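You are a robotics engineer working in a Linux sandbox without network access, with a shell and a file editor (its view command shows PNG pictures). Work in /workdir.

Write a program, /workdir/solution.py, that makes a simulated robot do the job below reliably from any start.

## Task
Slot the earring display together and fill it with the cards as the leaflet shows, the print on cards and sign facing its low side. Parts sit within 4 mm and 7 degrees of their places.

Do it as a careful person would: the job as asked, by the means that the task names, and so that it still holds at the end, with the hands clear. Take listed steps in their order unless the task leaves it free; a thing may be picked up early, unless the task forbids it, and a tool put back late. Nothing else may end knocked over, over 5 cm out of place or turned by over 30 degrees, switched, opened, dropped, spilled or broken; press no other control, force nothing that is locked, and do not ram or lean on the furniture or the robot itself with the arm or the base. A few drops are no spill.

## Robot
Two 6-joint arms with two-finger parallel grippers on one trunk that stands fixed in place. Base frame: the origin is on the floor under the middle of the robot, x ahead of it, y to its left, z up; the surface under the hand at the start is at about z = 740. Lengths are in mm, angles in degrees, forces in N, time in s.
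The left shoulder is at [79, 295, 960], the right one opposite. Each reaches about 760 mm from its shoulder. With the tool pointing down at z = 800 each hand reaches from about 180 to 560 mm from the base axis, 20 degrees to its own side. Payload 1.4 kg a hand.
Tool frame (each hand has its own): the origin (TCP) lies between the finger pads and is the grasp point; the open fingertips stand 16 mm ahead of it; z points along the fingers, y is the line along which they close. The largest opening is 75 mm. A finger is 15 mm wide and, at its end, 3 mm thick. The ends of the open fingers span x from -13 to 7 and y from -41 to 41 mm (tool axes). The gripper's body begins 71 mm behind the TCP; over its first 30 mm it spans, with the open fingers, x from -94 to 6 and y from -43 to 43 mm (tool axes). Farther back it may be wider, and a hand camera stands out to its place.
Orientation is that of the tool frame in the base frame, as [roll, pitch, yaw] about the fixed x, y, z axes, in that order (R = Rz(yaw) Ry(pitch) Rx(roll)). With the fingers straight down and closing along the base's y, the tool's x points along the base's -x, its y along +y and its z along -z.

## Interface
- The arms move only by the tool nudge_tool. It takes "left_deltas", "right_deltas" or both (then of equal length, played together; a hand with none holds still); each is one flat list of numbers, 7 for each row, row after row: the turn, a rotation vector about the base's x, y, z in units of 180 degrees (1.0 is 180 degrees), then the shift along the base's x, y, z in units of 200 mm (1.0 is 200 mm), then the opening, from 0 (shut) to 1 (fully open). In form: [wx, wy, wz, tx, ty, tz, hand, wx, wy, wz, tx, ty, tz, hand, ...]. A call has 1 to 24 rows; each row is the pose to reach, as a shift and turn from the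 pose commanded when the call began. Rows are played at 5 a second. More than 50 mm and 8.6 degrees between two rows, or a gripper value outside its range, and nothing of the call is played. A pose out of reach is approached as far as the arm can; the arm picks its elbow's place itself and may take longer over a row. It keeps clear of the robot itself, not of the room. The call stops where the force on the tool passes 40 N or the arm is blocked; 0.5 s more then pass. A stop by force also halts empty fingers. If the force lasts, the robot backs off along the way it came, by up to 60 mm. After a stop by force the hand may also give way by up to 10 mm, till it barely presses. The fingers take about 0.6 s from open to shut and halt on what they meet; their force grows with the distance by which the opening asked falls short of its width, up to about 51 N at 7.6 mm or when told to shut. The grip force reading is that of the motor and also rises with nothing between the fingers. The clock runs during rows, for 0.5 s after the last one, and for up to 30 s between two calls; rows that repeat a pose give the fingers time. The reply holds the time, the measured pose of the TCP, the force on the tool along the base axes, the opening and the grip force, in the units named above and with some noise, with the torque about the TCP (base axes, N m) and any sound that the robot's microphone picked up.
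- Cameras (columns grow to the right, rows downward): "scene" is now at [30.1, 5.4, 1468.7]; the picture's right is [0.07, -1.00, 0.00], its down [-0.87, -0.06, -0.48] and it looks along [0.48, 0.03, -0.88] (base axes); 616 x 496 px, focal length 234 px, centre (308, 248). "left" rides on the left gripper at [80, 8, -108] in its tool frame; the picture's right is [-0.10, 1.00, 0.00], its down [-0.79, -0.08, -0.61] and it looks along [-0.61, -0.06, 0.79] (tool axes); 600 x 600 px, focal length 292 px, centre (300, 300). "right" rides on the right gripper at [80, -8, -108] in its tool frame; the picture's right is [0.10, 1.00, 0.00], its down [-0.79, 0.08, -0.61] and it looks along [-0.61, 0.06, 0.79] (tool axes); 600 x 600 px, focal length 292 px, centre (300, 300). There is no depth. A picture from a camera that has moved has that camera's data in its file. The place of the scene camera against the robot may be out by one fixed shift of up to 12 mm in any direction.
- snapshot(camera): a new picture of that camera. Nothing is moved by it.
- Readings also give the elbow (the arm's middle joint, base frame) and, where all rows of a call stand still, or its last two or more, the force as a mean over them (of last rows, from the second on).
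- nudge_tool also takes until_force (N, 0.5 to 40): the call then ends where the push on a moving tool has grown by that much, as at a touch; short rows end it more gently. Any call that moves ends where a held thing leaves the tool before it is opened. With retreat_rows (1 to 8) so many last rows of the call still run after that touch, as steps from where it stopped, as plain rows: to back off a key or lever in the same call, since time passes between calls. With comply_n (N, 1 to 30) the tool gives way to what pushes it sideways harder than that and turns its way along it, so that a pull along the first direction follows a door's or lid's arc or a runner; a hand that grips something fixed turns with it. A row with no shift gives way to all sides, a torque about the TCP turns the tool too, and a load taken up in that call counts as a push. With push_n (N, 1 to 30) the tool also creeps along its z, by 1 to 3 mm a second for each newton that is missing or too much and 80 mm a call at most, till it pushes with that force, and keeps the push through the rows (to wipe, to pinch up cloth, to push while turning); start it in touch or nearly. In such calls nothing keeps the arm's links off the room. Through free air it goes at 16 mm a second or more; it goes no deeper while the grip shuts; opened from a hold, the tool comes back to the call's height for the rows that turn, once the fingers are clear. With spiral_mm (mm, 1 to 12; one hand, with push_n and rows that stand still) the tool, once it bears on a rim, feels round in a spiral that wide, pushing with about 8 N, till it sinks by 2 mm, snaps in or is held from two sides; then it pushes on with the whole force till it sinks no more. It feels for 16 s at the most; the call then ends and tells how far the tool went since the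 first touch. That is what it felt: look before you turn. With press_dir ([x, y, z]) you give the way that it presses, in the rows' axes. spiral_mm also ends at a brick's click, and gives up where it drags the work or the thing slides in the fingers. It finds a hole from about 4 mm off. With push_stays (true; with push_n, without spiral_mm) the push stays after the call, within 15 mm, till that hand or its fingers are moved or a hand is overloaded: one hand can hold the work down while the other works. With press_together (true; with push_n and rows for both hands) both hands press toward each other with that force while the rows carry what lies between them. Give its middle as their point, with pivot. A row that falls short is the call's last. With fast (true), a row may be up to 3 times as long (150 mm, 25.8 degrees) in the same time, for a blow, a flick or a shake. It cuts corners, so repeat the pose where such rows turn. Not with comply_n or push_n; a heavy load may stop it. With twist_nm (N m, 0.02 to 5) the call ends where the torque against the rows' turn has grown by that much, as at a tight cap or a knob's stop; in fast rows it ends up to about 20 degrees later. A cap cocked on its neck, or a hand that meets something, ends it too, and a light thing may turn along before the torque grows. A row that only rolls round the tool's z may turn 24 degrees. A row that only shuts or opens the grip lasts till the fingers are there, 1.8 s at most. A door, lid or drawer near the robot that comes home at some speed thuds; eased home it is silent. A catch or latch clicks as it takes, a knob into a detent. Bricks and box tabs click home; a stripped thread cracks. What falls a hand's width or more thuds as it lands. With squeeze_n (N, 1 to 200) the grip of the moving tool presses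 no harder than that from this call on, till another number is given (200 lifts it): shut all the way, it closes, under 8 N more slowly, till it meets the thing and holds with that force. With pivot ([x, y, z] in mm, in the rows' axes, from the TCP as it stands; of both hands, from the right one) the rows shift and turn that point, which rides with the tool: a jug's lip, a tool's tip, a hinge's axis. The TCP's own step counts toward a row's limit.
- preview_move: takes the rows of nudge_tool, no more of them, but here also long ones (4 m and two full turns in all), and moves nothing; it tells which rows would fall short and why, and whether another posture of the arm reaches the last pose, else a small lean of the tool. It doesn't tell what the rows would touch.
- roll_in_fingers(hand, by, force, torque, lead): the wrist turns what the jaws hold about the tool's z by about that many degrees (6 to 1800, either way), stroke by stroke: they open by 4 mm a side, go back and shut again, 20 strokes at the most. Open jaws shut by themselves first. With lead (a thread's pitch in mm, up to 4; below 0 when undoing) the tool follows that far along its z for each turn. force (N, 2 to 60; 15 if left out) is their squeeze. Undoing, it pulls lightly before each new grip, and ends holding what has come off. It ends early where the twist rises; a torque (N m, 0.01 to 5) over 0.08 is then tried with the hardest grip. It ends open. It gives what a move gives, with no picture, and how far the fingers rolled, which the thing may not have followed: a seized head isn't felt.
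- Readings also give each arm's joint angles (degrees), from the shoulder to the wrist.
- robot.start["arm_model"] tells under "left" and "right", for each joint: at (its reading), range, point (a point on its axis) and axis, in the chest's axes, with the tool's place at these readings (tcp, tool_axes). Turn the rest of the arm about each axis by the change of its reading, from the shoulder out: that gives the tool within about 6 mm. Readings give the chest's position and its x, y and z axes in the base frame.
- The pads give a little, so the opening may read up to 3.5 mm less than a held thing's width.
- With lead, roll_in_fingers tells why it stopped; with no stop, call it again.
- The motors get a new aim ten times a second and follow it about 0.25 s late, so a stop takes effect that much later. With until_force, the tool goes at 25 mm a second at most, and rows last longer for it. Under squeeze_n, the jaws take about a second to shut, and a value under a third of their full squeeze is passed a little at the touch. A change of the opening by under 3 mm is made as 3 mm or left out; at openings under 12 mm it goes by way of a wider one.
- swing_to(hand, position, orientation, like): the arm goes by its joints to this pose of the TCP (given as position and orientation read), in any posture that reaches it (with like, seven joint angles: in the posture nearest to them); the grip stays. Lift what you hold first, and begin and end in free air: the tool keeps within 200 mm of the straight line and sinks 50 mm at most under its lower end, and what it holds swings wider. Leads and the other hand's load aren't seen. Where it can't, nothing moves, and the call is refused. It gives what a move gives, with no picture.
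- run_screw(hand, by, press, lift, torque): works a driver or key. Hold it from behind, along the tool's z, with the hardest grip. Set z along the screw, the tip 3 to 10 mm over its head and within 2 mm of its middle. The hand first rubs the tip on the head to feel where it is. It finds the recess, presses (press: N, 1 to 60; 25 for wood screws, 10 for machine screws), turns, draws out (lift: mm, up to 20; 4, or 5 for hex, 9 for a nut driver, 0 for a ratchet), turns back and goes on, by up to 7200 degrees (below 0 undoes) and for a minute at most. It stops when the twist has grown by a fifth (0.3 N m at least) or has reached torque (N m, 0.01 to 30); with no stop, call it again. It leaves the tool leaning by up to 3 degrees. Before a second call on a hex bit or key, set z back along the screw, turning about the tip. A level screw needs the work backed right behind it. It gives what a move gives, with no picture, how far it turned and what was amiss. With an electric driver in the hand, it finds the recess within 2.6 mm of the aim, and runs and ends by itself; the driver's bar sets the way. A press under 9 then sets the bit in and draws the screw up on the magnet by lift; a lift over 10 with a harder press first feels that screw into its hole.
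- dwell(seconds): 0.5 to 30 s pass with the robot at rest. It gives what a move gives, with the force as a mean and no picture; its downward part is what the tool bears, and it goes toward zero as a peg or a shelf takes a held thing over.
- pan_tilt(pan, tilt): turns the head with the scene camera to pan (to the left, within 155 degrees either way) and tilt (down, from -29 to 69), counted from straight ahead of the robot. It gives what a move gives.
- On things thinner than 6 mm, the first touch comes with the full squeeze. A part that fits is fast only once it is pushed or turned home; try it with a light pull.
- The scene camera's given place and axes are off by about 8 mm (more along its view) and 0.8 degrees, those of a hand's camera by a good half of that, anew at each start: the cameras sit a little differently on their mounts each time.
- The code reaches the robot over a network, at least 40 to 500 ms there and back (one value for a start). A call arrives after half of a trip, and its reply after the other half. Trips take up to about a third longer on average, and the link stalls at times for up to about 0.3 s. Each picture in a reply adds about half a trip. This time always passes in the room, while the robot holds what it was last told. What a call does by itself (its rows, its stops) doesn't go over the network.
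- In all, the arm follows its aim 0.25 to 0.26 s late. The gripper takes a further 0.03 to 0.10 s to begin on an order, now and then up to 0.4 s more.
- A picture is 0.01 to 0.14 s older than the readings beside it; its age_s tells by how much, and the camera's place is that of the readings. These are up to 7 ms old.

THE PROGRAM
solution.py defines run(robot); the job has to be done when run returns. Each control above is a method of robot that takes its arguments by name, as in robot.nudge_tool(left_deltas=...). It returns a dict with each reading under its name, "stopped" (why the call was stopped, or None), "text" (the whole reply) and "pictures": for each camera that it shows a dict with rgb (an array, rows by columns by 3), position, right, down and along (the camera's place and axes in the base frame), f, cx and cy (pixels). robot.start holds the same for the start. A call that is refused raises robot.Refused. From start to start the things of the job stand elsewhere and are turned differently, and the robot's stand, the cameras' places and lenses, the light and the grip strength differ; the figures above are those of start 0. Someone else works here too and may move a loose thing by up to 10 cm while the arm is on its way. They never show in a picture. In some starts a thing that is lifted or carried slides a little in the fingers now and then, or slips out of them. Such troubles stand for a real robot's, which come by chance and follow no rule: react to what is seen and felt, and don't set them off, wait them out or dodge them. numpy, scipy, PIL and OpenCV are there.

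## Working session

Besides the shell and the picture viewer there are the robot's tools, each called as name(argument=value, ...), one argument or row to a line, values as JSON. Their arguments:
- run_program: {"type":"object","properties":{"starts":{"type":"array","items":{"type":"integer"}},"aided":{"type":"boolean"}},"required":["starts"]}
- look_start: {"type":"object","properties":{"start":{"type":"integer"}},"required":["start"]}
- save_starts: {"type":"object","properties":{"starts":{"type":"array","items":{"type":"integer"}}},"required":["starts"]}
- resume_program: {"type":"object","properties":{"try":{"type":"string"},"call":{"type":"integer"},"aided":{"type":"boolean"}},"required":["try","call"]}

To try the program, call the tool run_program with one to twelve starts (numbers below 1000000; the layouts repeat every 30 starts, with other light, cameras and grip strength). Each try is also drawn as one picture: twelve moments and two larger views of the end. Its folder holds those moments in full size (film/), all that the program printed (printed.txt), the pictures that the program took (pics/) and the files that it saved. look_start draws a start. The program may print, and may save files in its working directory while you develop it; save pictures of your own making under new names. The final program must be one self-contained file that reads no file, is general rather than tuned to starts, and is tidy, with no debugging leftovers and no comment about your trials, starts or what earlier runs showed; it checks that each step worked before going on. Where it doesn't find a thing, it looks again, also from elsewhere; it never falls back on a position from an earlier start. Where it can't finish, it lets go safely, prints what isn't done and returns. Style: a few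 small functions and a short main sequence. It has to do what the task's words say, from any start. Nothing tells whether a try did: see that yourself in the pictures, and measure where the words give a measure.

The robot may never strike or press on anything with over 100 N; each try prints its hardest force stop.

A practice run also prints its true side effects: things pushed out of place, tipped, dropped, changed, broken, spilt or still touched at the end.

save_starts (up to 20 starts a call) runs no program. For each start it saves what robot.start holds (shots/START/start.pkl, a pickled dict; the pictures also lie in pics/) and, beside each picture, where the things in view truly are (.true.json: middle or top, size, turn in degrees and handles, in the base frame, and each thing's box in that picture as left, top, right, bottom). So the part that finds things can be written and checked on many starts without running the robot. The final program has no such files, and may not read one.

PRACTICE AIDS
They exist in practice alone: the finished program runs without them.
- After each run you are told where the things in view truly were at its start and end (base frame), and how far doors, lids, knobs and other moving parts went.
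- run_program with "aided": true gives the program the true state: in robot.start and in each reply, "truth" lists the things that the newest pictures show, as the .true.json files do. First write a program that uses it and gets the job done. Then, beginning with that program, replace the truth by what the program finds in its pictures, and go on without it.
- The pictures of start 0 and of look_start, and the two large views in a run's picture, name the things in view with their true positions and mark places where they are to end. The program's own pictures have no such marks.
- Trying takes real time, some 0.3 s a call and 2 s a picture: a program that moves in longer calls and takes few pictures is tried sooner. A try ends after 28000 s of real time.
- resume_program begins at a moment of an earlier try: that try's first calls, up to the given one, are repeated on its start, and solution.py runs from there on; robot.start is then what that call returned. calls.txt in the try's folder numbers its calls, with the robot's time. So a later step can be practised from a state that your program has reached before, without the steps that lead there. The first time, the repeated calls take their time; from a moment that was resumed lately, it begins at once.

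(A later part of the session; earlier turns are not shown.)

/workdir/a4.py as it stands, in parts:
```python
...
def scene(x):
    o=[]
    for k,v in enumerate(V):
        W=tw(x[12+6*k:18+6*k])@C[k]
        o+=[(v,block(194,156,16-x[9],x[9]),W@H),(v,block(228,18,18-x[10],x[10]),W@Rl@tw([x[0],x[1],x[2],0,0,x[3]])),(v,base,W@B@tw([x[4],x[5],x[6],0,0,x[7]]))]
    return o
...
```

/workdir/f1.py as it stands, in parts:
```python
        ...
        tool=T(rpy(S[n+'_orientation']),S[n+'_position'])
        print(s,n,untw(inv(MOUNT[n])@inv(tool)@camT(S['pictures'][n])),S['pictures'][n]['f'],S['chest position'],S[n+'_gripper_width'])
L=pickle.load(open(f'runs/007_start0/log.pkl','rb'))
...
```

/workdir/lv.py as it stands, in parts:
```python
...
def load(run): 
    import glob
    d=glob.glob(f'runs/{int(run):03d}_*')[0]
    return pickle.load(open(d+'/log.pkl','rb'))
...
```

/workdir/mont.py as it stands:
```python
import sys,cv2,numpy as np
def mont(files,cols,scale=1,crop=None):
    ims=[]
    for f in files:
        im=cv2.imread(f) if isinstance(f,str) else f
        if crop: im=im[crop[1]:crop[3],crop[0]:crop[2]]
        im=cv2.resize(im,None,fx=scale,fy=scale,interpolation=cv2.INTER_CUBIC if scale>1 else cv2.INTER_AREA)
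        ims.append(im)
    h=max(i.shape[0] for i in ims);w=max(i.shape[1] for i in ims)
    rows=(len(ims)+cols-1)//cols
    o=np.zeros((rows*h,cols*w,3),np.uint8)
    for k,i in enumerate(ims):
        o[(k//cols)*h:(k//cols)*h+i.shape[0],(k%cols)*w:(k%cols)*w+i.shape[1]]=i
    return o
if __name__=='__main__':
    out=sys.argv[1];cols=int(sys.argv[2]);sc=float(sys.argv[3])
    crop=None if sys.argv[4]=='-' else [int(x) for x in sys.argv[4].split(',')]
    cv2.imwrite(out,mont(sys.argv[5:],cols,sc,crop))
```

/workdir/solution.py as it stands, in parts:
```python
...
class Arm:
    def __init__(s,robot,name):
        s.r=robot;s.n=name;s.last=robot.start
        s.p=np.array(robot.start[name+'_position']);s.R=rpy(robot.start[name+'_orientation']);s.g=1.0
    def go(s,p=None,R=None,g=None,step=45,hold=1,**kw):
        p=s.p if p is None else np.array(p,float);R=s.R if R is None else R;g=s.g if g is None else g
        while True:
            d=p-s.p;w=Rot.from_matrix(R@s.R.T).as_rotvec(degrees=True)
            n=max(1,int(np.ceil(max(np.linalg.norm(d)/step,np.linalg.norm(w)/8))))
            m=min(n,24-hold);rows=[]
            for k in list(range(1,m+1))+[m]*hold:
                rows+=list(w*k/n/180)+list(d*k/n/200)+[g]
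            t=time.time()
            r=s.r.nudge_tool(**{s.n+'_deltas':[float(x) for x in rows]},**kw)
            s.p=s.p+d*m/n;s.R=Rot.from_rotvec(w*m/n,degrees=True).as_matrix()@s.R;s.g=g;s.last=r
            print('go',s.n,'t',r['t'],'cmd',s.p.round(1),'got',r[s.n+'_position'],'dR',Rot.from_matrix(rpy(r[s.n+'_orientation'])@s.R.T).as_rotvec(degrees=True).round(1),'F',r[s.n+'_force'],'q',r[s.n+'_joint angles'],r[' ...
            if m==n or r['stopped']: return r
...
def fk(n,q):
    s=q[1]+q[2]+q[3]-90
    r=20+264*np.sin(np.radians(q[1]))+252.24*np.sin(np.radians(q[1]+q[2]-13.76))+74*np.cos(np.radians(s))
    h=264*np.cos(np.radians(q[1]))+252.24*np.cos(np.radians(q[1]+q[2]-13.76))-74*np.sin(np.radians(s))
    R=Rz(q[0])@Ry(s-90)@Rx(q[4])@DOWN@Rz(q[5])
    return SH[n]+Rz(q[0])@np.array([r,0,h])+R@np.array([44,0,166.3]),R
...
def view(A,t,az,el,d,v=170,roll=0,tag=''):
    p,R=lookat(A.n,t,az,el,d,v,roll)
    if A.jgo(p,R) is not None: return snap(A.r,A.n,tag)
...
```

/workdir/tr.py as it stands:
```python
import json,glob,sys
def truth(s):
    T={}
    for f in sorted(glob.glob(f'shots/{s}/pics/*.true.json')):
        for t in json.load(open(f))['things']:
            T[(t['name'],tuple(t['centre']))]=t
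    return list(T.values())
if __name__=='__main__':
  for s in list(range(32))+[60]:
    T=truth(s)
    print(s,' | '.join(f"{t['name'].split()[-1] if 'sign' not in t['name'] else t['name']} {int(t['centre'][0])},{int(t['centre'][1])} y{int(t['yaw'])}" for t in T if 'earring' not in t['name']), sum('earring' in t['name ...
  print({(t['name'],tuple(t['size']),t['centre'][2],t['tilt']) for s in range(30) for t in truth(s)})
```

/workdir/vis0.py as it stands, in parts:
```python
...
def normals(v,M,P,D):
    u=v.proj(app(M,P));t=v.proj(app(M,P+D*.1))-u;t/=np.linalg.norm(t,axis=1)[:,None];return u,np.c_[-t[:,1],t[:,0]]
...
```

View /workdir/v/a.png

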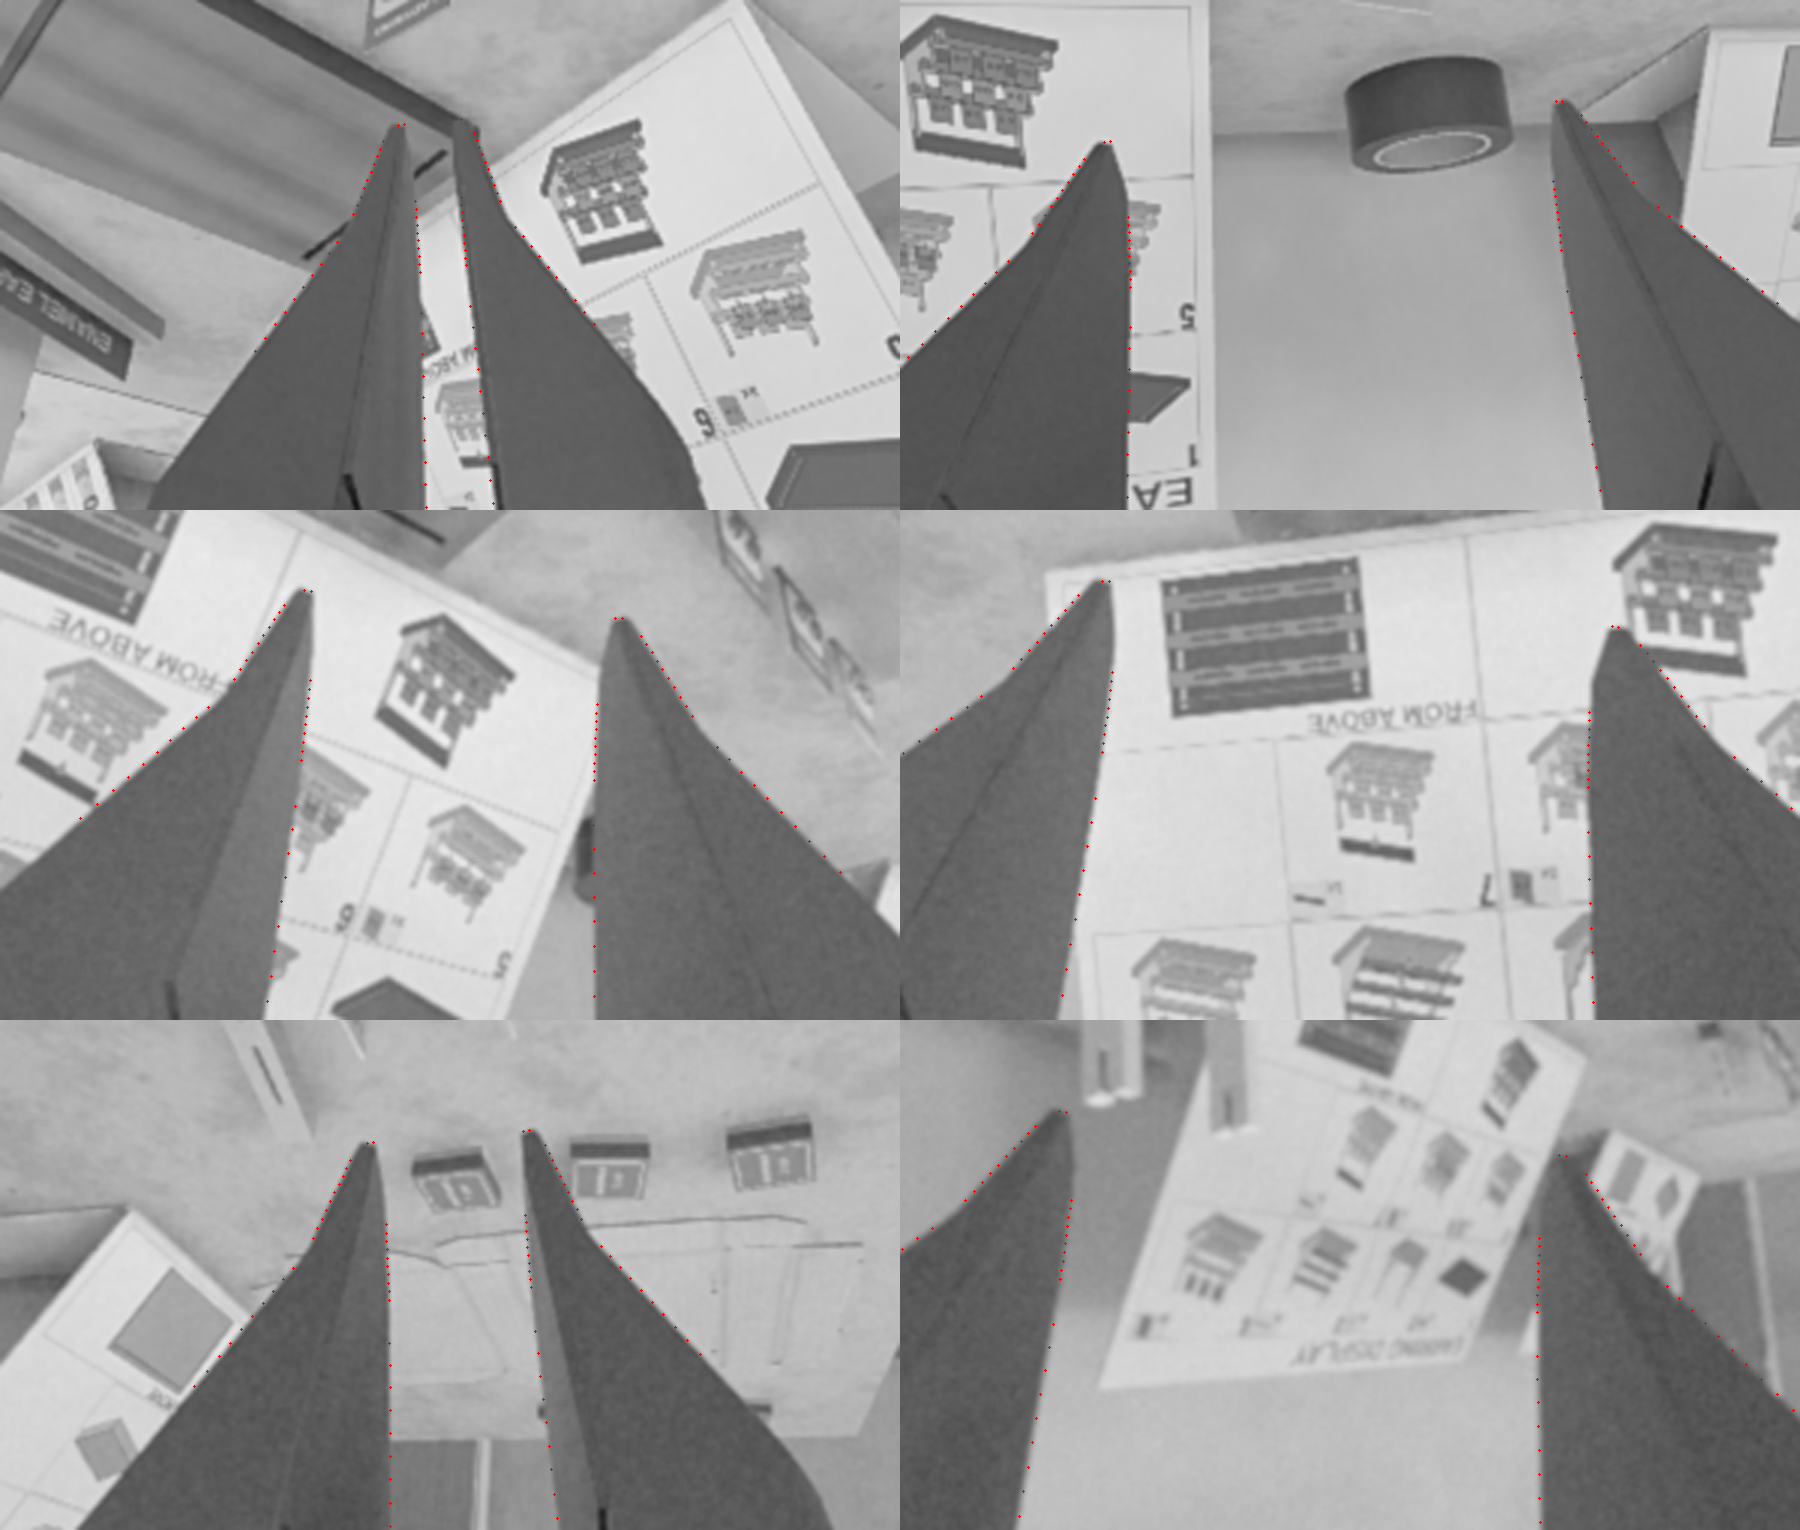

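```bash
cd /workdir
ls runs/007_start23 runs/007_start23/film runs/007_start23/pics | head -50; python3 -c "
import cv2,glob
from mont import mont
F=sorted(glob.glob('runs/007_start23/film/*'))
cv2.imwrite('v/a.png',mont([F[3],F[8],sorted(glob.glob('runs/007_start23/pics/*scene.png'))[-1],F[-1]],2,1))"
```

```text
runs/007_start23:
calls.txt
film
film.png
log.pkl
pics
printed.txt
solution.py

runs/007_start23/film:
00_0s.png
01_6s.png
02_7s.png
03_13s.png
04_19s.png
05_26s.png
06_26s.png
07_35s.png
08_40s.png
09_49s.png
10_55s.png
11_55s.png

runs/007_start23/pics:
000_left.json
000_left.png
000_right.json
000_right.png
000_scene.json
000_scene.png
005_scene.json
005_scene.png
009_left.json
009_left.png
011_left.json
011_left.png
014_left.json
014_left.png
016_left.json
016_left.png
019_left.json
019_left.png
023_right.json
023_right.png
025_right.json
025_right.png
028_right.json
028_right.png
030_right.json
030_right.png
```

View /workdir/v/a.png

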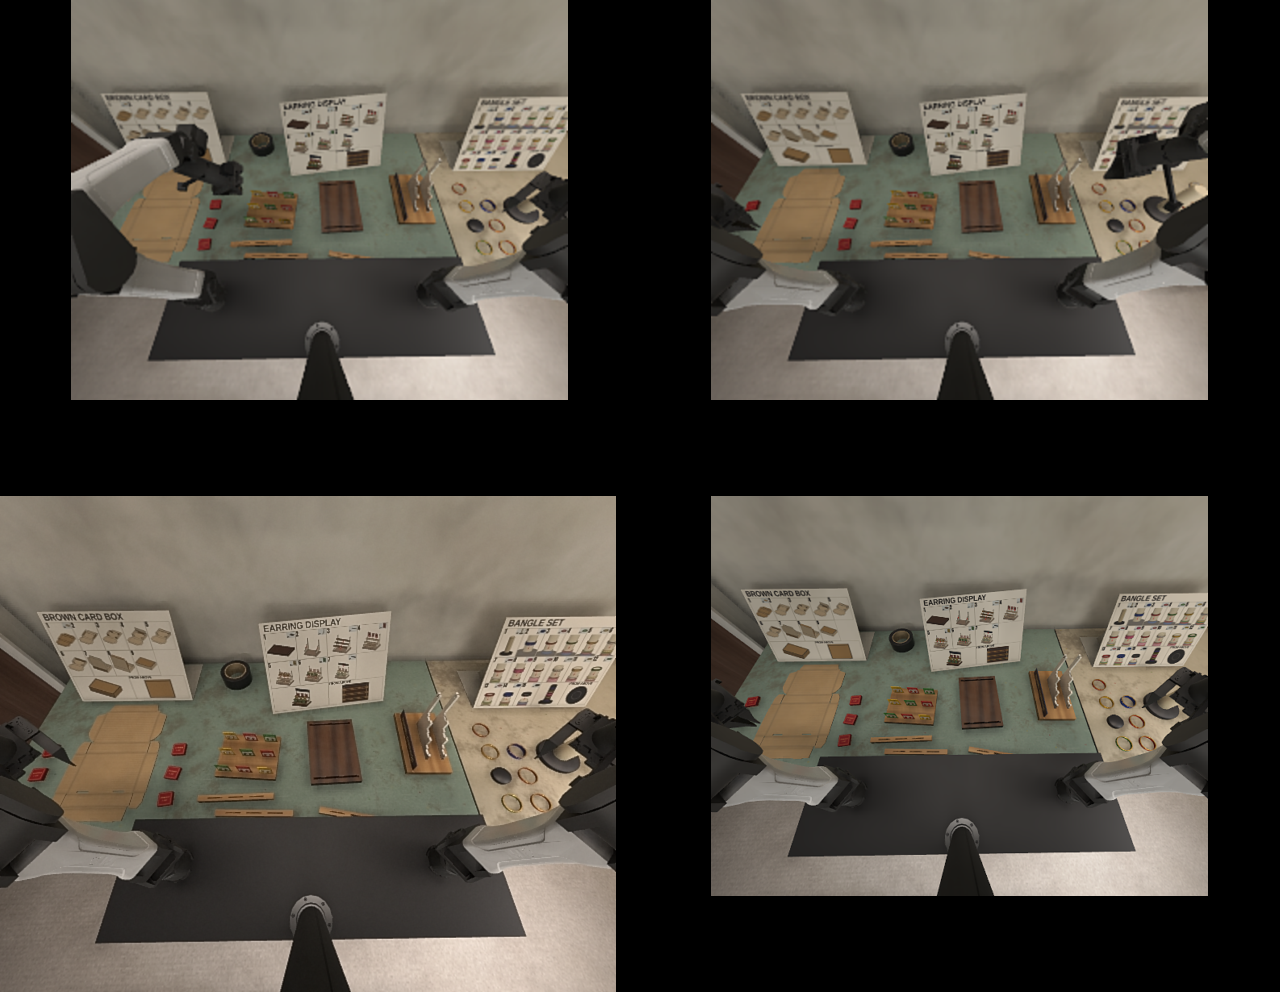

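```bash
mkdir -p /workdir/src && cd /workdir
cat > src/p1_geometry.py <<'E'
"""Slots the earring display together and fills it with its cards.

Every thing is a shape whose place is held in one Kalman filter, together with the errors of the
arms and cameras. Each picture corrects the filter where the shapes' edges are found in it.
Lengths are in mm, angles in degrees.
"""
import itertools

import cv2
import numpy as np
from numpy.linalg import inv, norm

RAD = np.pi / 180


class Trouble(Exception):
    """A step that could not be done."""


# ---------------------------------------------------------------- geometry

def pose(x=0.0, y=0.0, z=0.0, rx=0.0, ry=0.0, rz=0.0):
    """4 x 4 pose from a shift and a rotation vector."""
    M = np.eye(4)
    M[:3, :3] = cv2.Rodrigues(np.array([rx, ry, rz], float) * RAD)[0]
    M[:3, 3] = x, y, z
    return M


def unpose(M):
    return np.r_[M[:3, 3], cv2.Rodrigues(M[:3, :3])[0].ravel() / RAD]


def heading(M):
    return np.arctan2(M[1, 0], M[0, 0]) / RAD


def moved(M, points):
    return points @ M[:3, :3].T + M[:3, 3]


def unit(v):
    return v / np.maximum(norm(v, axis=-1, keepdims=True), 1e-9)


def adjoint(M):
    """Takes a small move in the axes of M to the same move in the axes of its parent."""
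    A = np.zeros((6, 6))
    A[:3, :3] = A[3:, 3:] = M[:3, :3]
    A[:3, 3:] = np.cross(M[:3, 3], M[:3, :3].T).T * RAD
    return A


FACES = [(0, 1, 3, 2), (4, 6, 7, 5), (0, 4, 5, 1), (2, 3, 7, 6), (0, 2, 6, 4), (1, 5, 7, 3)]


def block(xs, ys, zs):
    """A solid is the array of its eight corners."""
    return np.array(list(itertools.product(xs, ys, zs)), float)


def taper(low, high):
    """The solid between two rectangles (xs, ys, z)."""
    return np.array([(r[0][i], r[1][j], r[2]) for i in (0, 1) for j in (0, 1) for r in (low, high)], float)


def planes(solids):
    faces = solids[:, FACES]
    middle = faces.mean(2)
    normal = unit(np.cross(faces[:, :, 2] - faces[:, :, 0], faces[:, :, 3] - faces[:, :, 1]))
    normal *= np.sign((normal * (middle - solids.mean(1)[:, None])).sum(2))[..., None]
    return normal, (normal * middle).sum(2)


def gap(these, those, enough=40.0):
    """A lower bound of the least distance between two sets of solids, below 0 where they overlap."""
    apart = np.maximum(these.min(1)[:, None] - those.max(1), those.min(1) - these.max(1)[:, None]).max(2)
    i, j = np.nonzero(apart < enough)
    best = apart[i, j]
    for solids, k, corners in ((these, i, those[j]), (those, j, these[i])):
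        used, k = np.unique(k, return_inverse=True)
        normal, offset = planes(solids[used])
        best = np.maximum(best, ((normal[k] @ corners.transpose(0, 2, 1)).min(2) - offset[k]).max(1))
    return best.min(initial=enough)


def hidden(eye, points, solids):
    """Which points the solids hide from the eye."""
    normal, offset = planes(solids)
    room = (offset - 0.12 - normal @ eye)[..., None]
    rate = normal @ (points - eye).T + 1e-9
    enter = np.where(rate < 0, room / rate, 0).max(1, initial=0)
    leave = np.where(rate > 0, room / rate, 1).min(1, initial=1)
    return (enter < leave).any(0)


# ---------------------------------------------------------------- shapes

class Shape:
    """Solids, and points on their edges with the edge's direction and its two faces' normals and widths."""

    def __init__(self, solids, edges):
        self.solids = np.array(solids)
        rows = []
        for number, (a, b, first, second, widths) in enumerate(edges):
            a, b = np.array(a, float), np.array(b, float)
            count = int(np.clip(norm(b - a) / 3, 1, 50))
            rows += [np.r_[a + (b - a) * (k + 0.5) / count, unit(b - a), first, second, widths, number]
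                     for k in range(count)]
        rows = np.array(rows)
        self.points, self.along = rows[:, :3], rows[:, 3:6]
        self.normals, self.widths, self.edge = rows[:, 6:12].reshape(-1, 2, 3), rows[:, 12:14], rows[:, 14].astype(int)


def board(xs, tops, thickness, bottom=0.0):
    """A board standing in the x-z plane, whose top steps from each x to the next."""
    ys = (-thickness / 2, thickness / 2)
    steps = list(zip(xs, xs[1:], tops))
    outline = np.array([(xs[0], 0, bottom)] + [(x, 0, top) for a, b, top in steps for x in (a, b)] + [(xs[-1], 0, bottom)], float)
    runs = np.roll(outline, -1, 0) - outline
    outward = unit(np.cross(runs, (0, 1, 0)))
    edges = []
    for k, (a, run) in enumerate(zip(outline, runs)):
        for y in ys:
            edges.append((a + (0, y, 0), a + run + (0, y, 0), (0, np.sign(y), 0), outward[k], (15, thickness)))
        if run @ outward[k - 1] < 0:
            edges.append((a + (0, ys[0], 0), a + (0, ys[1], 0), outward[k - 1], outward[k], (norm(runs[k - 1]), norm(run))))
    shape = Shape([block((a, b), ys, (bottom, top)) for a, b, top in steps], edges)
    shape.size = np.array([xs[-1] - xs[0], thickness, max(tops)])
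    return shape


def slab(length, thickness, height, bottom=0.0):
    return board((-length / 2, length / 2), (height,), thickness, bottom)


def fingers(opening):
    """The fingers in the tool frame, with the outline that their own camera sees."""
    solids, edges = [], []
    outer = np.array([(5.1, 3.1, 14), (5.3, 7.5, -11.2), (5.6, 18.5, -38)])
    inner = np.array([(-7.7, 0.1, 14), (-18.7, 0.2, 2.2), (-46.4, 1.85, -30)])
    tip, knee, root = ((-6.5, 5.5), (0, 2.8), 16), ((-30, 5.5), (0, 7.5), -11), ((-94, 6), (0, 27), -55)
    for side in (-1, 1):
        def placed(points):
            return (points + (0, opening / 2, 0)) * (1, side, 1)
        solids += [placed(taper(knee, tip)), placed(taper(root, knee))]
        for k in (0, 1):
            edges.append((*placed(outer[k:k + 2]), (1, 0, 0), (0, side, 0), (9, 9)))
            edges.append((*placed(inner[k:k + 2]), (0, -side, 0), (-1, 0, 0), (40, 9)))
    return Shape(solids, edges)


BASE = slab(232, 160, 22, 2)
SIDE = board((-70, -61.3, -42.7, -30, -17.3, 1.3, 14, 26.7, 45.3, 54, 60.2, 63.8, 70),
             (36, 29, 36, 66, 59, 66, 96, 89, 96, 176, 162, 176), 6)
RAIL = slab(228, 18, 18)
CARD = slab(42, 1.6, 58)
SIGN = slab(216, 3, 44)
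CARD_HOLDER = slab(194, 156, 16)
SIDE_HOLDER = slab(240, 150, 18)
E
cat > src/p2_belief.py <<'E'


# ---------------------------------------------------------------- what is believed of places

class Belief:
    """Kalman filter over the errors of all places."""

    def __init__(self):
        self.x, self.P = np.zeros(0), np.zeros((0, 0))

    def add(self, sigma):
        index = np.arange(len(sigma)) + len(self.x)
        self.x, self.P = np.pad(self.x, (0, len(sigma))), np.pad(self.P, (0, len(sigma)))
        self.fade(index, 0, sigma)
        return index

    def fade(self, index, keep, sigma):
        """Keep a share of what is known of these errors, and add new doubt."""
        keep = keep * np.ones(len(index))
        self.x[index] *= keep
        self.P[index] *= keep[:, None]
        self.P[:, index] *= keep
        self.P[index, index] += np.square(sigma)

    def between(self, a, b):
        """The pose of b as seen from a, and how it changes with the errors (in the axes of b)."""
        (A, Ja), (B, Jb) = a.place(), b.place()
        return inv(A) @ B, adjoint(inv(B)) @ (Jb - Ja)

    def spread(self, a, b):
        H = self.between(a, b)[1]
        return H @ self.P @ H.T

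    def observe(self, a, b, seen, information, pull=0.0):
        """Take in that b was seen at this pose from a."""
        before = self.x.copy()
        for _ in range(3):
            now, H = self.between(a, b)
            gain = self.P @ H.T @ inv(information @ H @ self.P @ H.T + np.eye(6))
            self.x = before + gain @ (pull + information @ (unpose(inv(now) @ seen) + H @ (self.x - before)))
        self.P = self.P - gain @ information @ H @ self.P
        self.P = (self.P + self.P.T) / 2


class Frame:
    """A place, known roughly against its parent."""

    def __init__(self, belief, parent, local, sigma):
        self.belief, self.parent, self.local = belief, parent, local
        self.index = belief.add(sigma)

    def put(self, parent, local, sigma):
        self.parent, self.local = parent, local
        self.belief.fade(self.index, 0, sigma)

    def doubt(self, sigma):
        self.belief.fade(self.index, 1, sigma)

    @property
    def seat(self):
        return self.local @ pose(*self.belief.x[self.index])

    @property
    def pose(self):
        return self.parent.pose @ self.seat if self.parent else self.seat

    def place(self):
        M, J = self.parent.place() if self.parent else (np.eye(4), np.zeros((6, len(self.belief.x))))
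        M = M @ self.seat
        J[:, self.index] = adjoint(M)
        return M, J


class Thing(Frame):
    def __init__(self, name, shape, colour, parent, local, sigma):
        super().__init__(parent.belief, parent, local, sigma)
        self.name, self.shape, self.colour = name, shape, colour

    @property
    def solids(self):
        return moved(self.pose, self.shape.solids)


# ---------------------------------------------------------------- the arms' build

LINKS = np.array([(0, 0, 0), (20, 0, 0), (0, 0, 264), (-60, 0, 245), (0, 0, 74), (0, 0, 0)], float)
AXES = np.array([(0, 0, 1), (0, 1, 0), (0, 1, 0), (0, 1, 0), (-1, 0, 0), (0, 0, 1)], float)
TOOL = pose(44, 0, 166.3)
LOWEST, HIGHEST = np.array([(-120, -80, 16, -88, -88, -118), (120, 115, 172, 88, 88, 118)], float)
MASSES = ((1, 1.2, (0, 0, 130)), (2, 1.0, (-50, 0, 140)), (3, 0.4, (0, 0, 60)), (5, 0.8, (8, 0, 70)))
PALM = np.array([block((-94, 6), (-47, 47), (-92, -55)), block((-78, -10), (-34, 34), (-205, -92)),
                 block((-10, 102), (-22, 22), (-140, -98))])
FOREARM = np.array([block((-100, 20), (-40, 40), (-30, 285))])
WRIST = np.array([block((-40, 40), (-42, 42), (-30, 110))])


def chain(shoulder, q):
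    """The poses of the six joints and of the tool."""
    poses = [shoulder]
    for link, axis, angle in zip(LINKS, AXES, q):
        poses.append(poses[-1] @ pose(*link, *(axis * angle)))
    return poses[1:] + [poses[-1] @ TOOL]


def angles(shoulder, tool):
    """The joint angles for a tool pose; out of reach, the elbow's goes on below its limit."""
    wrist = inv(shoulder) @ tool @ inv(TOOL)
    turn = np.arctan2(wrist[1, 3], wrist[0, 3]) / RAD
    wrist = pose(rz=-turn) @ wrist
    pitch, lean = np.arctan2(wrist[0, 2], wrist[2, 2]) % (2 * np.pi), np.arcsin(np.clip(wrist[1, 2], -1, 1))
    out, up = wrist[0, 3] - LINKS[1, 0] - LINKS[4, 2] * np.sin(pitch), wrist[2, 3] - LINKS[4, 2] * np.cos(pitch)
    upper, lower, reach = LINKS[2, 2], norm(LINKS[3]), np.hypot(out, up)
    bend = np.arccos(np.clip((reach ** 2 - upper ** 2 - lower ** 2) / (2 * upper * lower), -1, 1))
    lift = np.arctan2(out, up) - np.arctan2(lower * np.sin(bend), upper + lower * np.cos(bend))
    bend += np.arctan2(-LINKS[3, 0], LINKS[3, 2]) - max(reach - upper - lower, 0) * RAD
    roll = np.arctan2(wrist[1, 0], wrist[1, 1])
    return np.r_[turn, np.array([lift, bend, pitch - lift - bend, lean, roll]) / RAD]


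def leeway(q):
    """How far the joints are from their limits."""
    return min((q - LOWEST).min(), (HIGHEST - q).min())


def weight_torques(poses):
    torque = np.zeros(6)
    for joint, mass, centre in MASSES:
        for k in range(joint + 1):
            lever, axis = moved(poses[joint], np.array(centre)) - poses[k][:3, 3], poses[k][:3, :3] @ AXES[k]
            torque[k] += mass * 0.0098 * (lever[0] * axis[1] - lever[1] * axis[0])
    return torque


def pose_read(reply, name):
    roll, pitch, yaw = reply[name + "_orientation"]
    return pose(*reply[name + "_position"], rz=yaw) @ pose(ry=pitch) @ pose(rx=roll)


def camera_read(picture):
    M = np.eye(4)
    M[:3] = np.c_[picture["right"], picture["down"], picture["along"], picture["position"]]
    return pose(*unpose(M))


class Linkage:
    """An arm as a place: where its tool truly is, given the joint readings."""
    OFFSET = (1.5, 1.5, 2.0, 2.0, 2.5, 2.5)
    SAG = (0.01, 0.15, 0.2, 0.5, 0.5, 0.5)
    SLACK = np.array([0.15, 0.15, 0.2, 0.25, 0.25, 0.25])

    def __init__(self, belief, name, start):
        self.belief, self.name = belief, name
        self.shoulder = pose(60, 300 if name == "left" else -300, 960)
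        self.root = Frame(belief, None, self.shoulder, (1, 1, 1, 0.2, 0.2, 0.2))
        self.offset, self.sag, self.slack = belief.add(self.OFFSET), belief.add(self.SAG), belief.add(self.SLACK)
        self.mount = inv(pose_read(start, name)) @ camera_read(start["pictures"][name])
        self.camera = Frame(belief, self, self.mount, (4, 4, 4, 0.3, 0.3, 0.3))
        self.fingers = Thing("fingers", None, "black", self, np.eye(4), np.full(6, 0.03))
        self.q = np.zeros(6)
        self.read(pose_read(start, name), start[name + "_gripper_width"])

    def read(self, tool, opening=None):
        q = angles(self.shoulder, tool)
        keep = np.exp(-abs(q - self.q) / 6)
        self.belief.fade(self.slack, keep, self.SLACK * np.sqrt(1 - keep ** 2))
        self.q, self.torque = q, weight_torques(chain(self.shoulder, q))
        if opening is not None:
            self.opening, self.fingers.shape = opening, fingers(opening)

    def error(self, torque):
        x = self.belief.x
        return x[self.offset] + x[self.slack] + x[self.sag] * torque

    @property
    def true_q(self):
        return self.q + self.error(self.torque)

    @property
    def pose(self):
        return chain(self.root.pose, self.true_q)[-1]

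    def place(self):
        root, J = self.root.place()
        poses = chain(root, self.true_q)
        twists = np.array([adjoint(M)[:, 3:] @ axis for M, axis in zip(poses, AXES)]).T
        J[:, self.offset] = J[:, self.slack] = twists
        J[:, self.sag] = twists * self.torque
        return poses[-1], J

    def body(self, q=None, hand=None):
        """The solids of the arm at these true joint angles, the hand's first."""
        poses = chain(self.root.pose, self.true_q if q is None else q)
        hand = self.fingers.shape.solids if hand is None else hand
        return np.concatenate([moved(poses[6], hand), moved(poses[6], PALM), moved(poses[3], WRIST), moved(poses[2], FOREARM)])
E
cat > src/p3_vision.py <<'E'


# ---------------------------------------------------------------- finding edges in pictures

# log(red / green), log(blue / green), and how far from these a colour may be
COLOURS = {"wood": (0.38, -0.50, 0.3), "walnut": (0.32, -0.18, 0.25), "white": (0.05, -0.05, 0.18),
           "red": (1.3, 0.1, 0.7), "yellow": (0.22, -1.5, 0.6), "green": (-0.7, -0.55, 0.45),
           "blue": (-0.2, 0.4, 0.4), "black": (0.0, 0.0, 0.3), "table": (-0.15, -0.08, 0.15)}


def likeness(rgb, colour):
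    """From 0 to 1: how well pixels go with a colour, whatever the shade."""
    red, blue, room = COLOURS[colour]
    logs = np.log(np.maximum(rgb, 0) + 6)
    off = ((logs[..., 0] - logs[..., 1] - red) ** 2 + (logs[..., 2] - logs[..., 1] - blue) ** 2) / room ** 2
    like = 1 / (1 + off ** 2)
    if colour in ("black", "white"):
        bright = np.clip((rgb[..., 1] - 40) / 30, 0, 1)
        like *= bright if colour == "white" else 1 - bright
    return like


class View:
    """A picture with its camera."""

    def __init__(self, picture, camera):
        self.camera, self.f = camera, picture["f"]
        self.centre = np.array([picture["cx"], picture["cy"]]) - 0.5
        self.rgb = cv2.GaussianBlur(picture["rgb"].astype(np.float32), (0, 0), 0.5)

    def project(self, points):
        return points[..., :2] / np.maximum(points[..., 2:], 1) * self.f + self.centre

    def at(self, pixels):
        pixels = pixels.astype(np.float32)
        return cv2.remap(self.rgb, pixels[..., 0], pixels[..., 1], cv2.INTER_LINEAR, borderMode=cv2.BORDER_REPLICATE)


class Outline:
    """The edge points of a shape that a view shows, and how a small move of the shape shifts them."""

    def __init__(self, view, shape, seen, solids):
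        R, eye = seen[:3, :3], inv(seen)[:3, 3]
        points = moved(seen, shape.points)
        pixels = view.project(points)
        facing = ((eye - shape.points)[:, None] * shape.normals).sum(2) > 0
        rays = points / np.maximum(points[:, 2:], 1)
        line = np.cross(rays, shape.along @ R.T)
        line /= np.maximum(norm(line[:, :2], axis=1, keepdims=True), 1e-6)
        rate = line @ R * view.f / np.maximum(points[:, 2:], 1)
        faces = -(rate[:, None] * shape.normals[:, ::-1]).sum(2) * shape.widths
        outward = -np.sign(np.where(facing[:, 0], faces[:, 0], faces[:, 1]))[:, None]
        crease = facing.all(1)
        keep = (facing.any(1) & (points[:, 2] > 30) & (pixels > 4).all(1) & (pixels < 2 * view.centre - 4).all(1)
                & ~(crease & (abs(faces).min(1) < 2.5)) & (norm(np.cross(unit(points), shape.along @ R.T), axis=1) > 0.15))
        if len(solids) and keep.any():
            keep[keep] = ~hidden(eye, shape.points[keep], solids)
        self.pixels, self.across, self.crease = pixels[keep], (line[:, :2] * outward)[keep], crease[keep]
        self.points, rate = shape.points[keep], (rate * outward)[keep]
        self.rates = np.c_[rate, np.cross(self.points, rate) * RAD]
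        self.edge = shape.edge[keep]
        self.mates = np.bincount(self.edge)[self.edge]
        self.share = self.mates ** -0.5 / max((self.mates ** -0.5).sum(), 1e-9)

    def information(self, found=1.0):
        weight = found / (0.16 + 0.05 * self.mates)
        return weight, self.rates.T @ (self.rates * weight[:, None])

    def search(self, view, colour, reach):
        """For each point, the offsets and merits of the likeliest edges across it."""
        steps = np.arange(-reach - 3, reach + 3.1, 0.5)
        pixels = self.pixels[:, None] + steps[:, None] * self.across[:, None]
        along = (self.across[:, ::-1] * (-1, 1))[:, None]
        rgb = (view.at(pixels - along) + view.at(pixels) + view.at(pixels + along)) / 3
        slope = norm(rgb[:, 6:-4] - rgb[:, 4:-6], axis=2)
        like = likeness(rgb, colour)
        inner, outer = np.maximum(like[:, 2:-10], like[:, :-12]), like[:, 10:-2]
        left, peak, right = slope[:, :-2], slope[:, 1:-1], slope[:, 2:]
        inner, outer = inner[:, :peak.shape[1]], outer[:, :peak.shape[1]]
        contrast = (peak / (rgb[:, 6:-6].mean(2) + 30)) ** 2
        merit = contrast / (contrast + 0.07 ** 2) * ((peak > left) & (peak >= right))
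        merit *= 0.1 + 0.9 * inner * np.where(self.crease[:, None], outer, 1 - 0.3 * outer)
        offsets = steps[6:-6] + 0.25 * (left - right) / np.minimum(left - 2 * peak + right, -1e-6)
        best = np.argsort(-merit, axis=1)[:, :2 + int(reach // 8)]
        return np.take_along_axis(offsets, best, 1), np.take_along_axis(merit, best, 1)


def align(outline, offsets, merits, root, prior, reach):
    """The move (as root @ z, z near prior) that lays most of an outline on found edges."""
    A = outline.rates @ root
    blur = max(reach / 8, 0.6)

    def match(z, width):
        return merits / (1 + ((offsets - (z @ A.T)[..., None]) / width) ** 2) ** 2

    def worth(z, width):
        return 60 * match(z, width).max(2) @ outline.share - 0.5 * ((z - prior) ** 2).sum(1)

    z = np.zeros((1, 6))
    if reach > 3:
        tried = prior + 1.3 * np.random.default_rng(0).normal(size=(int(40 * reach), 6))
        z = np.r_[z, tried[np.argsort(-worth(tried, 2 * blur))[:10]]]
    for width in np.geomspace(2 * blur, 1, 10):
        found = match(z, width)
        target = (found ** 2 * offsets).sum(2) / ((found ** 2).sum(2) + 1e-12)
        weight = outline.information()[0] * found.max(2) / width ** 2
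        z = np.linalg.solve(A.T @ (weight[..., None] * A) + np.eye(6), ((weight * target) @ A + prior)[..., None])[..., 0]
    k = worth(z, 1).argmax()
    return z[k], match(z[k:k + 1], 1.5)[0].max(1), target[k]


def fit(view, thing, solids, least=0.3):
    """Find a thing near where it is believed to be and correct the belief. Gives the share of its outline found."""
    belief = thing.belief
    seen = belief.between(view.camera, thing)[0]
    root = np.linalg.cholesky(belief.spread(view.camera, thing) + 1e-6 * np.eye(6))
    solids = moved(inv(thing.pose), solids)
    total = np.zeros(6)
    for stage in range(3):
        outline = Outline(view, thing.shape, seen, solids)
        if len(outline.pixels) < 6:
            return None
        reach = np.clip(np.ceil(3 * norm(outline.rates @ root, axis=1).max() + 1), 3, (48, 6, 3)[stage])
        z, found, target = align(outline, *outline.search(view, thing.colour, reach), root, -total, reach)
        total += z
        last, seen = seen, seen @ pose(*(root @ z))
    quality = found @ outline.share
    if quality > least and total @ total < 50:
        weight, information = outline.information(found)
        belief.observe(view.camera, thing, last, information, outline.rates.T @ (weight * target))
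        return quality
    return 0.0
E
cat > build.py <<'E'
import glob,sys
core=''.join(open(f).read() for f in sorted(glob.glob('/workdir/src/p*.py')))
open('/workdir/core.py','w').write(core)
if len(sys.argv)>1:
    open('/workdir/solution.py','w').write(core if sys.argv[1]=='final' else core+''.join(open('/workdir/'+f).read() for f in sys.argv[1:]))
E
python3 build.py; cat > t1.py <<'E'
from core import *;import pickle,lib0
np.set_printoptions(precision=2,suppress=True,linewidth=200)
sh=pose(60,300,960);q=np.array([20,30,80,40,-25,50.])
M=chain(sh,q)[-1];p,R=lib0.fk('left',q);print(M[:3,3]-p,abs(M[:3,:3]-R).max(),angles(sh,M))
print(weight_torques(chain(sh,q)))
print(gap(np.array([block((0,1),(0,1),(0,1))]),np.array([block((3,4),(0,1),(0,1))])),gap(np.array([block((0,1),(0,1),(0,1))]),np.array([block((300,400),(0,1),(0,1))])))
print(len(SIDE.points),len(BASE.points),len(CARD.points), SIDE.normals[0], SIDE.points[0])
E
python3 t1.py
```

```text
[0. 0. 0.] 2.220446049250313e-16 [ 20.  30.  80.  40. -25.  50.]
[ 0.    8.65  5.04  0.63  0.16 -0.01]
2.0 40.0
464 424 136 [[ 0. -1.  0.]
 [-1.  0.  0.]] [-70.   -3.    1.5]
```

```bash
cd /workdir && sed -i 's/SIDE_HOLDER = slab(240, 150, 18)/SIDE_HOLDER = slab(240, 144, 18)/' src/p1_geometry.py && python3 build.py && cat > dbg.py <<'E'
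from core import *
from mont import mont
np.set_printoptions(precision=2,suppress=True,linewidth=200)
def overlay(view,things,solids,sc=2,raw=None):
    im=cv2.resize(np.ascontiguousarray(np.clip(view.rgb,0,255).astype(np.uint8)[:,:,::-1]),None,fx=sc,fy=sc,interpolation=cv2.INTER_CUBIC)
    for t in things:
        o=Outline(view,t.shape,t.belief.between(view.camera,t)[0],moved(inv(t.pose),solids) if t.name!='fingers' else [])
        for u in (o.pixels+.5)*sc: im[int(u[1]),int(u[0])]=(255,0,255) if t.colour in('white','green') else (255,255,0)
    return im
def face_colour(view,t,solids):
    o=Outline(view,t.shape,t.belief.between(view.camera,t)[0],moved(inv(t.pose),solids) if t.name!='fingers' else [])
    if len(o.pixels)<10: return None
    return view.at((o.pixels-2*o.across)[None])[0]
E
cat > t2.py <<'E'
from dbg import *;import pickle,sys,time
from tr import truth
COL={};out=[];keep={}
for s in [0,2,4,5,6,7,12,13,14,20,23,28]:
    S=pickle.load(open(f'shots/{s}/start.pkl','rb'));L=pickle.load(open(f'runs/007_start{s}/log.pkl','rb'))
    B=Belief();table=Frame(B,None,pose(z=740),(0,0,.5,.02,.02,0));A={n:Linkage(B,n,S) for n in('left','right')}
    Tt=L[0]['r']['truth'];flat=(.7,.7,.2,.05,.05,.4);TH=[]
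    P=lambda t,dy=0:pose(*t['centre'][:2],0,rz=t['yaw']+dy)
    get=lambda k:[t for t in Tt if k in t['name']]
    base=Thing('base',BASE,'walnut',table,P(get('base')[0]),flat)
    cs=get('earring card');c=np.mean([t['centre'] for t in cs],0);Hc=pose(c[0],c[1],0,rz=cs[0]['yaw'])@pose(0,4,0)
    ch=Thing('choldr',CARD_HOLDER,'wood',table,Hc,(2,2,.2,.05,.05,1))
    sd=sorted(get('stepped'),key=lambda t:-t['centre'][1]);Hs=P(sd[0],90)
    sh=Thing('sholdr',SIDE_HOLDER,'wood',table,Hs,(3,3,1,.05,.05,1))
    TH=[base,ch,sh]+[Thing('rail',RAIL,'wood',table,P(t),flat) for t in get('rail')]
    TH+=[Thing('side',SIDE,'white',sh,pose(0,y,6),(2,2,.5,1,.2,.3)) for y in(0,-52)]+[Thing('sign',SIGN,'blue',sh,pose(0,52,6,rz=180),(2,2,.5,1,.2,.3))]
    for t in cs:
        p=(inv(Hc)@P(t))[:2,3];TH.append(Thing(t['name'][0],CARD,t['name'].split()[0],ch,pose(round(p[0]/66)*66,round((p[1]+4)/58)*58-4,6),(.4,.3,.3,2.5,.3,.6)))
    hp=L[0]['r']['pictures']['scene'];head=Frame(B,None,camera_read(hp),(8,8,8,.7,.7,.7))
    for n in A: q=fit(View(S['pictures'][n],A[n].camera),A[n].fingers,np.zeros((0,8,3)))
    ims=[];qs=[];t0=time.time()
    for e in L:
        n=e['cam'];p=e['r']['pictures'][n];sol=[t.solids for t in TH]
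        if n!='scene':
            a=A[n];a.read(camera_read(p)@inv(a.mount),e['last'][n+'_gripper_width']);sol.append(a.body()[:6])
        v=View(p,head if n=='scene' else a.camera);r=[]
        if n!='scene' and a.opening>20: r.append(('f',fit(v,a.fingers,np.zeros((0,8,3)))))
        mine=lambda:np.concatenate([t.solids for t in TH]+([a.body()[:6]] if n!='scene' else []))
        def size(t): return len(Outline(v,t.shape,B.between(v.camera,t)[0],moved(inv(t.pose),mine())).pixels)
        for t in sorted(TH[:3],key=lambda t:-size(t))+TH[3:]: r.append((t.name,fit(v,t,mine())))
        qs.append(r)
        for t in TH+([a.fingers] if n!='scene' else []):
            c=face_colour(v,t,mine())
            if c is not None and n!='scene': COL.setdefault(t.colour,[]).append(np.median(c,0))
        if str(s) in sys.argv[1:]:
            print(n,' '.join(f'{k}:{q:.2f}' for k,q in r if q is not None))
            im=overlay(v,TH+([a.fingers] if n!='scene' else []),mine(),1.5);ims.append(im[:520][::-1,::-1] if n!='scene' else im[150:670,:900])
    if ims: cv2.imwrite('v/a.png',mont(ims[:6:2]+ims[6:9],2))
    al=[q for r in qs for k,q in r if q is not None]
    print(s,'t',round(time.time()-t0,1),'fail',sum(q==0 for q in al),len(al),'sh',B.x[sh.index][:3],[B.x[t.index][:3] for t in TH[6:9]],B.x[base.index][[0,1,5]])
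    for n,a in A.items(): out.append(np.r_[B.x[a.offset],B.x[a.sag],B.x[a.root.index]])
out=np.array(out);print(out.mean(0));print(out.std(0))
for k,c in COL.items():
    c=np.array(c);l=np.log(c+6);ab=l[:,[0,2]]-l[:,1:2];print(k,len(c),np.percentile(ab[:,0],[3,50,97]),np.percentile(ab[:,1],[3,50,97]),np.percentile(c[:,1],[3,50,97]))
E
python3 t2.py 0
```

```text
scene base:0.83 sholdr:0.51 choldr:0.52 rail:0.45 rail:0.42 rail:0.43 side:0.69 side:0.63 sign:0.00 g:0.00 g:0.00 g:0.00 y:0.00 y:0.00 y:0.00 r:0.00 r:0.00 r:0.00
left sholdr:0.72 base:0.45 choldr:0.00 rail:0.00 rail:0.00 side:0.64 side:0.55 sign:0.49 g:0.54 g:0.52 g:0.63 y:0.52 y:0.45 y:0.53 r:0.71 r:0.69 r:0.68
left f:0.89 choldr:0.49 base:0.00 rail:0.00 g:0.40 g:0.54 g:0.41 y:0.00 y:0.42 y:0.45 r:0.49 r:0.00 r:0.55
left f:0.77 base:0.52 sholdr:0.67 choldr:0.71 rail:0.00 side:0.68 side:0.62 sign:0.56 g:0.00 r:0.42 r:0.40
left base:0.48 sholdr:0.64 choldr:0.73 rail:0.68 side:0.70 side:0.64 sign:0.54 g:0.48
left f:0.82 base:0.61 choldr:0.37 sholdr:0.00 g:0.00 g:0.00 g:0.00 y:0.00 y:0.00 y:0.00 r:0.00 r:0.00 r:0.00
right f:0.69 choldr:0.67 base:0.62 sholdr:0.00 rail:0.68 rail:0.00 g:0.00 g:0.00 g:0.00 y:0.00 y:0.00 y:0.00 r:0.00 r:0.00 r:0.00
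right f:0.85 base:0.75 sholdr:0.00 choldr:0.70 side:0.00 sign:0.00 g:0.00 g:0.00 r:0.00 r:0.00
right f:0.85 base:0.72 choldr:0.72 sholdr:0.34 rail:0.53 rail:0.59 rail:0.35 side:0.00 side:0.00 sign:0.00 g:0.00 g:0.00 y:0.00 y:0.00 r:0.00 r:0.00 r:0.00
right f:0.87 base:0.67 choldr:0.69 sholdr:0.00 side:0.32 side:0.00 sign:0.00 g:0.00 g:0.00 y:0.00 y:0.00 r:0.00 r:0.00
right f:0.78 base:0.77 sholdr:0.52 choldr:0.70 side:0.00 sign:0.34 g:0.00 g:0.00 y:0.37 r:0.00 r:0.00
0 t 4.5 fail 71 146 sh [ 3.03 -3.87 -2.85] [array([-2.84, -0.06, -0.01]), array([-3.31,  0.34, -0.17]), array([ 2.82, -0.4 , -0.06])] [-1.33  0.6  -0.18]
2 t 2.9 fail 39 127 sh [ 4.69 -0.15 -0.05] [array([-4.45, -0.21, -0.47]), array([-4.5 , -0.35, -0.22]), array([ 4.03,  0.52, -0.65])] [-0.29  0.35 -0.14]
4 t 2.5 fail 27 135 sh [-1.02 -0.23 -0.34] [array([1.5 , 0.5 , 0.14]), array([1.65, 0.53, 0.24]), array([-1.85, -0.43, -0.36])] [ 0.33  0.27 -0.35]
5 t 2.6 fail 11 132 sh [ 2.88 -0.51 -0.8 ] [array([-3.26,  0.65,  0.04]), array([-3.35,  0.38, -0.26]), array([ 3.05, -0.61, -0.2 ])] [-0.18  0.83 -0.44]
6 t 2.4 fail 20 111 sh [3.82 0.09 0.06] [array([-3.8 ,  0.93, -0.06]), array([-3.86,  1.11, -0.07]), array([ 3.64,  0.22, -0.45])] [-0.17 -0.18 -0.38]
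7 t 2.6 fail 22 148 sh [ 4.44 -1.44 -0.82] [array([-3.94,  0.82, -0.06]), array([-3.88,  1.05, -0.14]), array([ 3.71, -0.56,  0.06])] [0.39 0.13 0.4 ]
12 t 2.1 fail 20 117 sh [3.04 0.1  0.13] [array([-4.53, -0.2 , -0.09]), array([-4.64, -0.35, -0.17]), array([ 3.96, -0.37, -0.71])] [-0.16  0.46 -0.42]
13 t 2.8 fail 43 145 sh [ 2.16 -0.78 -0.55] [array([-3.55,  0.32, -0.12]), array([-3.13,  0.11, -0.06]), array([ 3.52,  0.65, -0.7 ])] [-1.47 -1.3  -0.11]
14 t 3.1 fail 17 143 sh [ 3.46 -1.17 -0.13] [array([-4.08,  0.1 , -0.51]), array([-4.08,  0.17, -0.48]), array([ 3.76, -0.03, -0.36])] [ 0.09 -0.16  0.27]
20 t 3.1 fail 24 148 sh [ 2.15 -0.03 -0.13] [array([-3.79, -0.35, -0.26]), array([-3.64, -0.49, -0.11]), array([ 3.53, -0.05, -0.5 ])] [-0.61 -1.34 -0.23]
23 t 3.1 fail 39 139 sh [ 3.63 -2.38 -0.78] [array([-2.86,  0.44,  0.48]), array([-2.7 ,  0.14,  0.2 ]), array([ 3.08, -0.85,  0.02])] [-0.47  0.12 -0.45]
28 t 2.4 fail 9 128 sh [ 3.96 -2.49 -1.5 ] [array([-3.74,  2.77,  1.01]), array([-3.6 ,  2.96,  1.05]), array([ 2.93, -1.53,  0.19])] [ 0.42  0.26 -0.06]
[-0.17  0.27 -0.43  1.35  0.42 -0.2   0.    0.03  0.    0.12  0.13 -0.    0.96  0.02  0.09  0.05 -0.14 -0.  ]
[0.48 1.14 0.83 1.74 1.26 1.84 0.   0.09 0.05 0.25 0.23 0.01 2.49 0.99 0.45 0.14 0.16 0.01]
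walnut 110 [0.07 0.25 0.33] [-0.33 -0.22 -0.14] [29.44 60.3  78.87]
wood 328 [-0.02  0.23  0.32] [-0.53 -0.38 -0.16] [ 44.28  83.13 136.38]
white 143 [0.01 0.08 0.15] [-0.21 -0.13 -0.07] [ 88.37 126.08 169.8 ]
blue 84 [-0.19 -0.01  0.17] [-0.08  0.1   0.26] [19.52 34.41 63.  ]
green 218 [-0.55 -0.34  0.18] [-0.86 -0.63 -0.26] [ 65.08  97.65 126.94]
yellow 199 [0.04 0.22 0.34] [-1.31 -0.89 -0.25] [ 83.29 122.76 156.19]
red 218 [0.26 0.9  1.23] [-0.43 -0.19 -0.08] [28.69 48.16 98.31]
black 116 [-0.03  0.06  0.14] [-0.23 -0.11 -0.05] [26.64 39.8  53.81]
```

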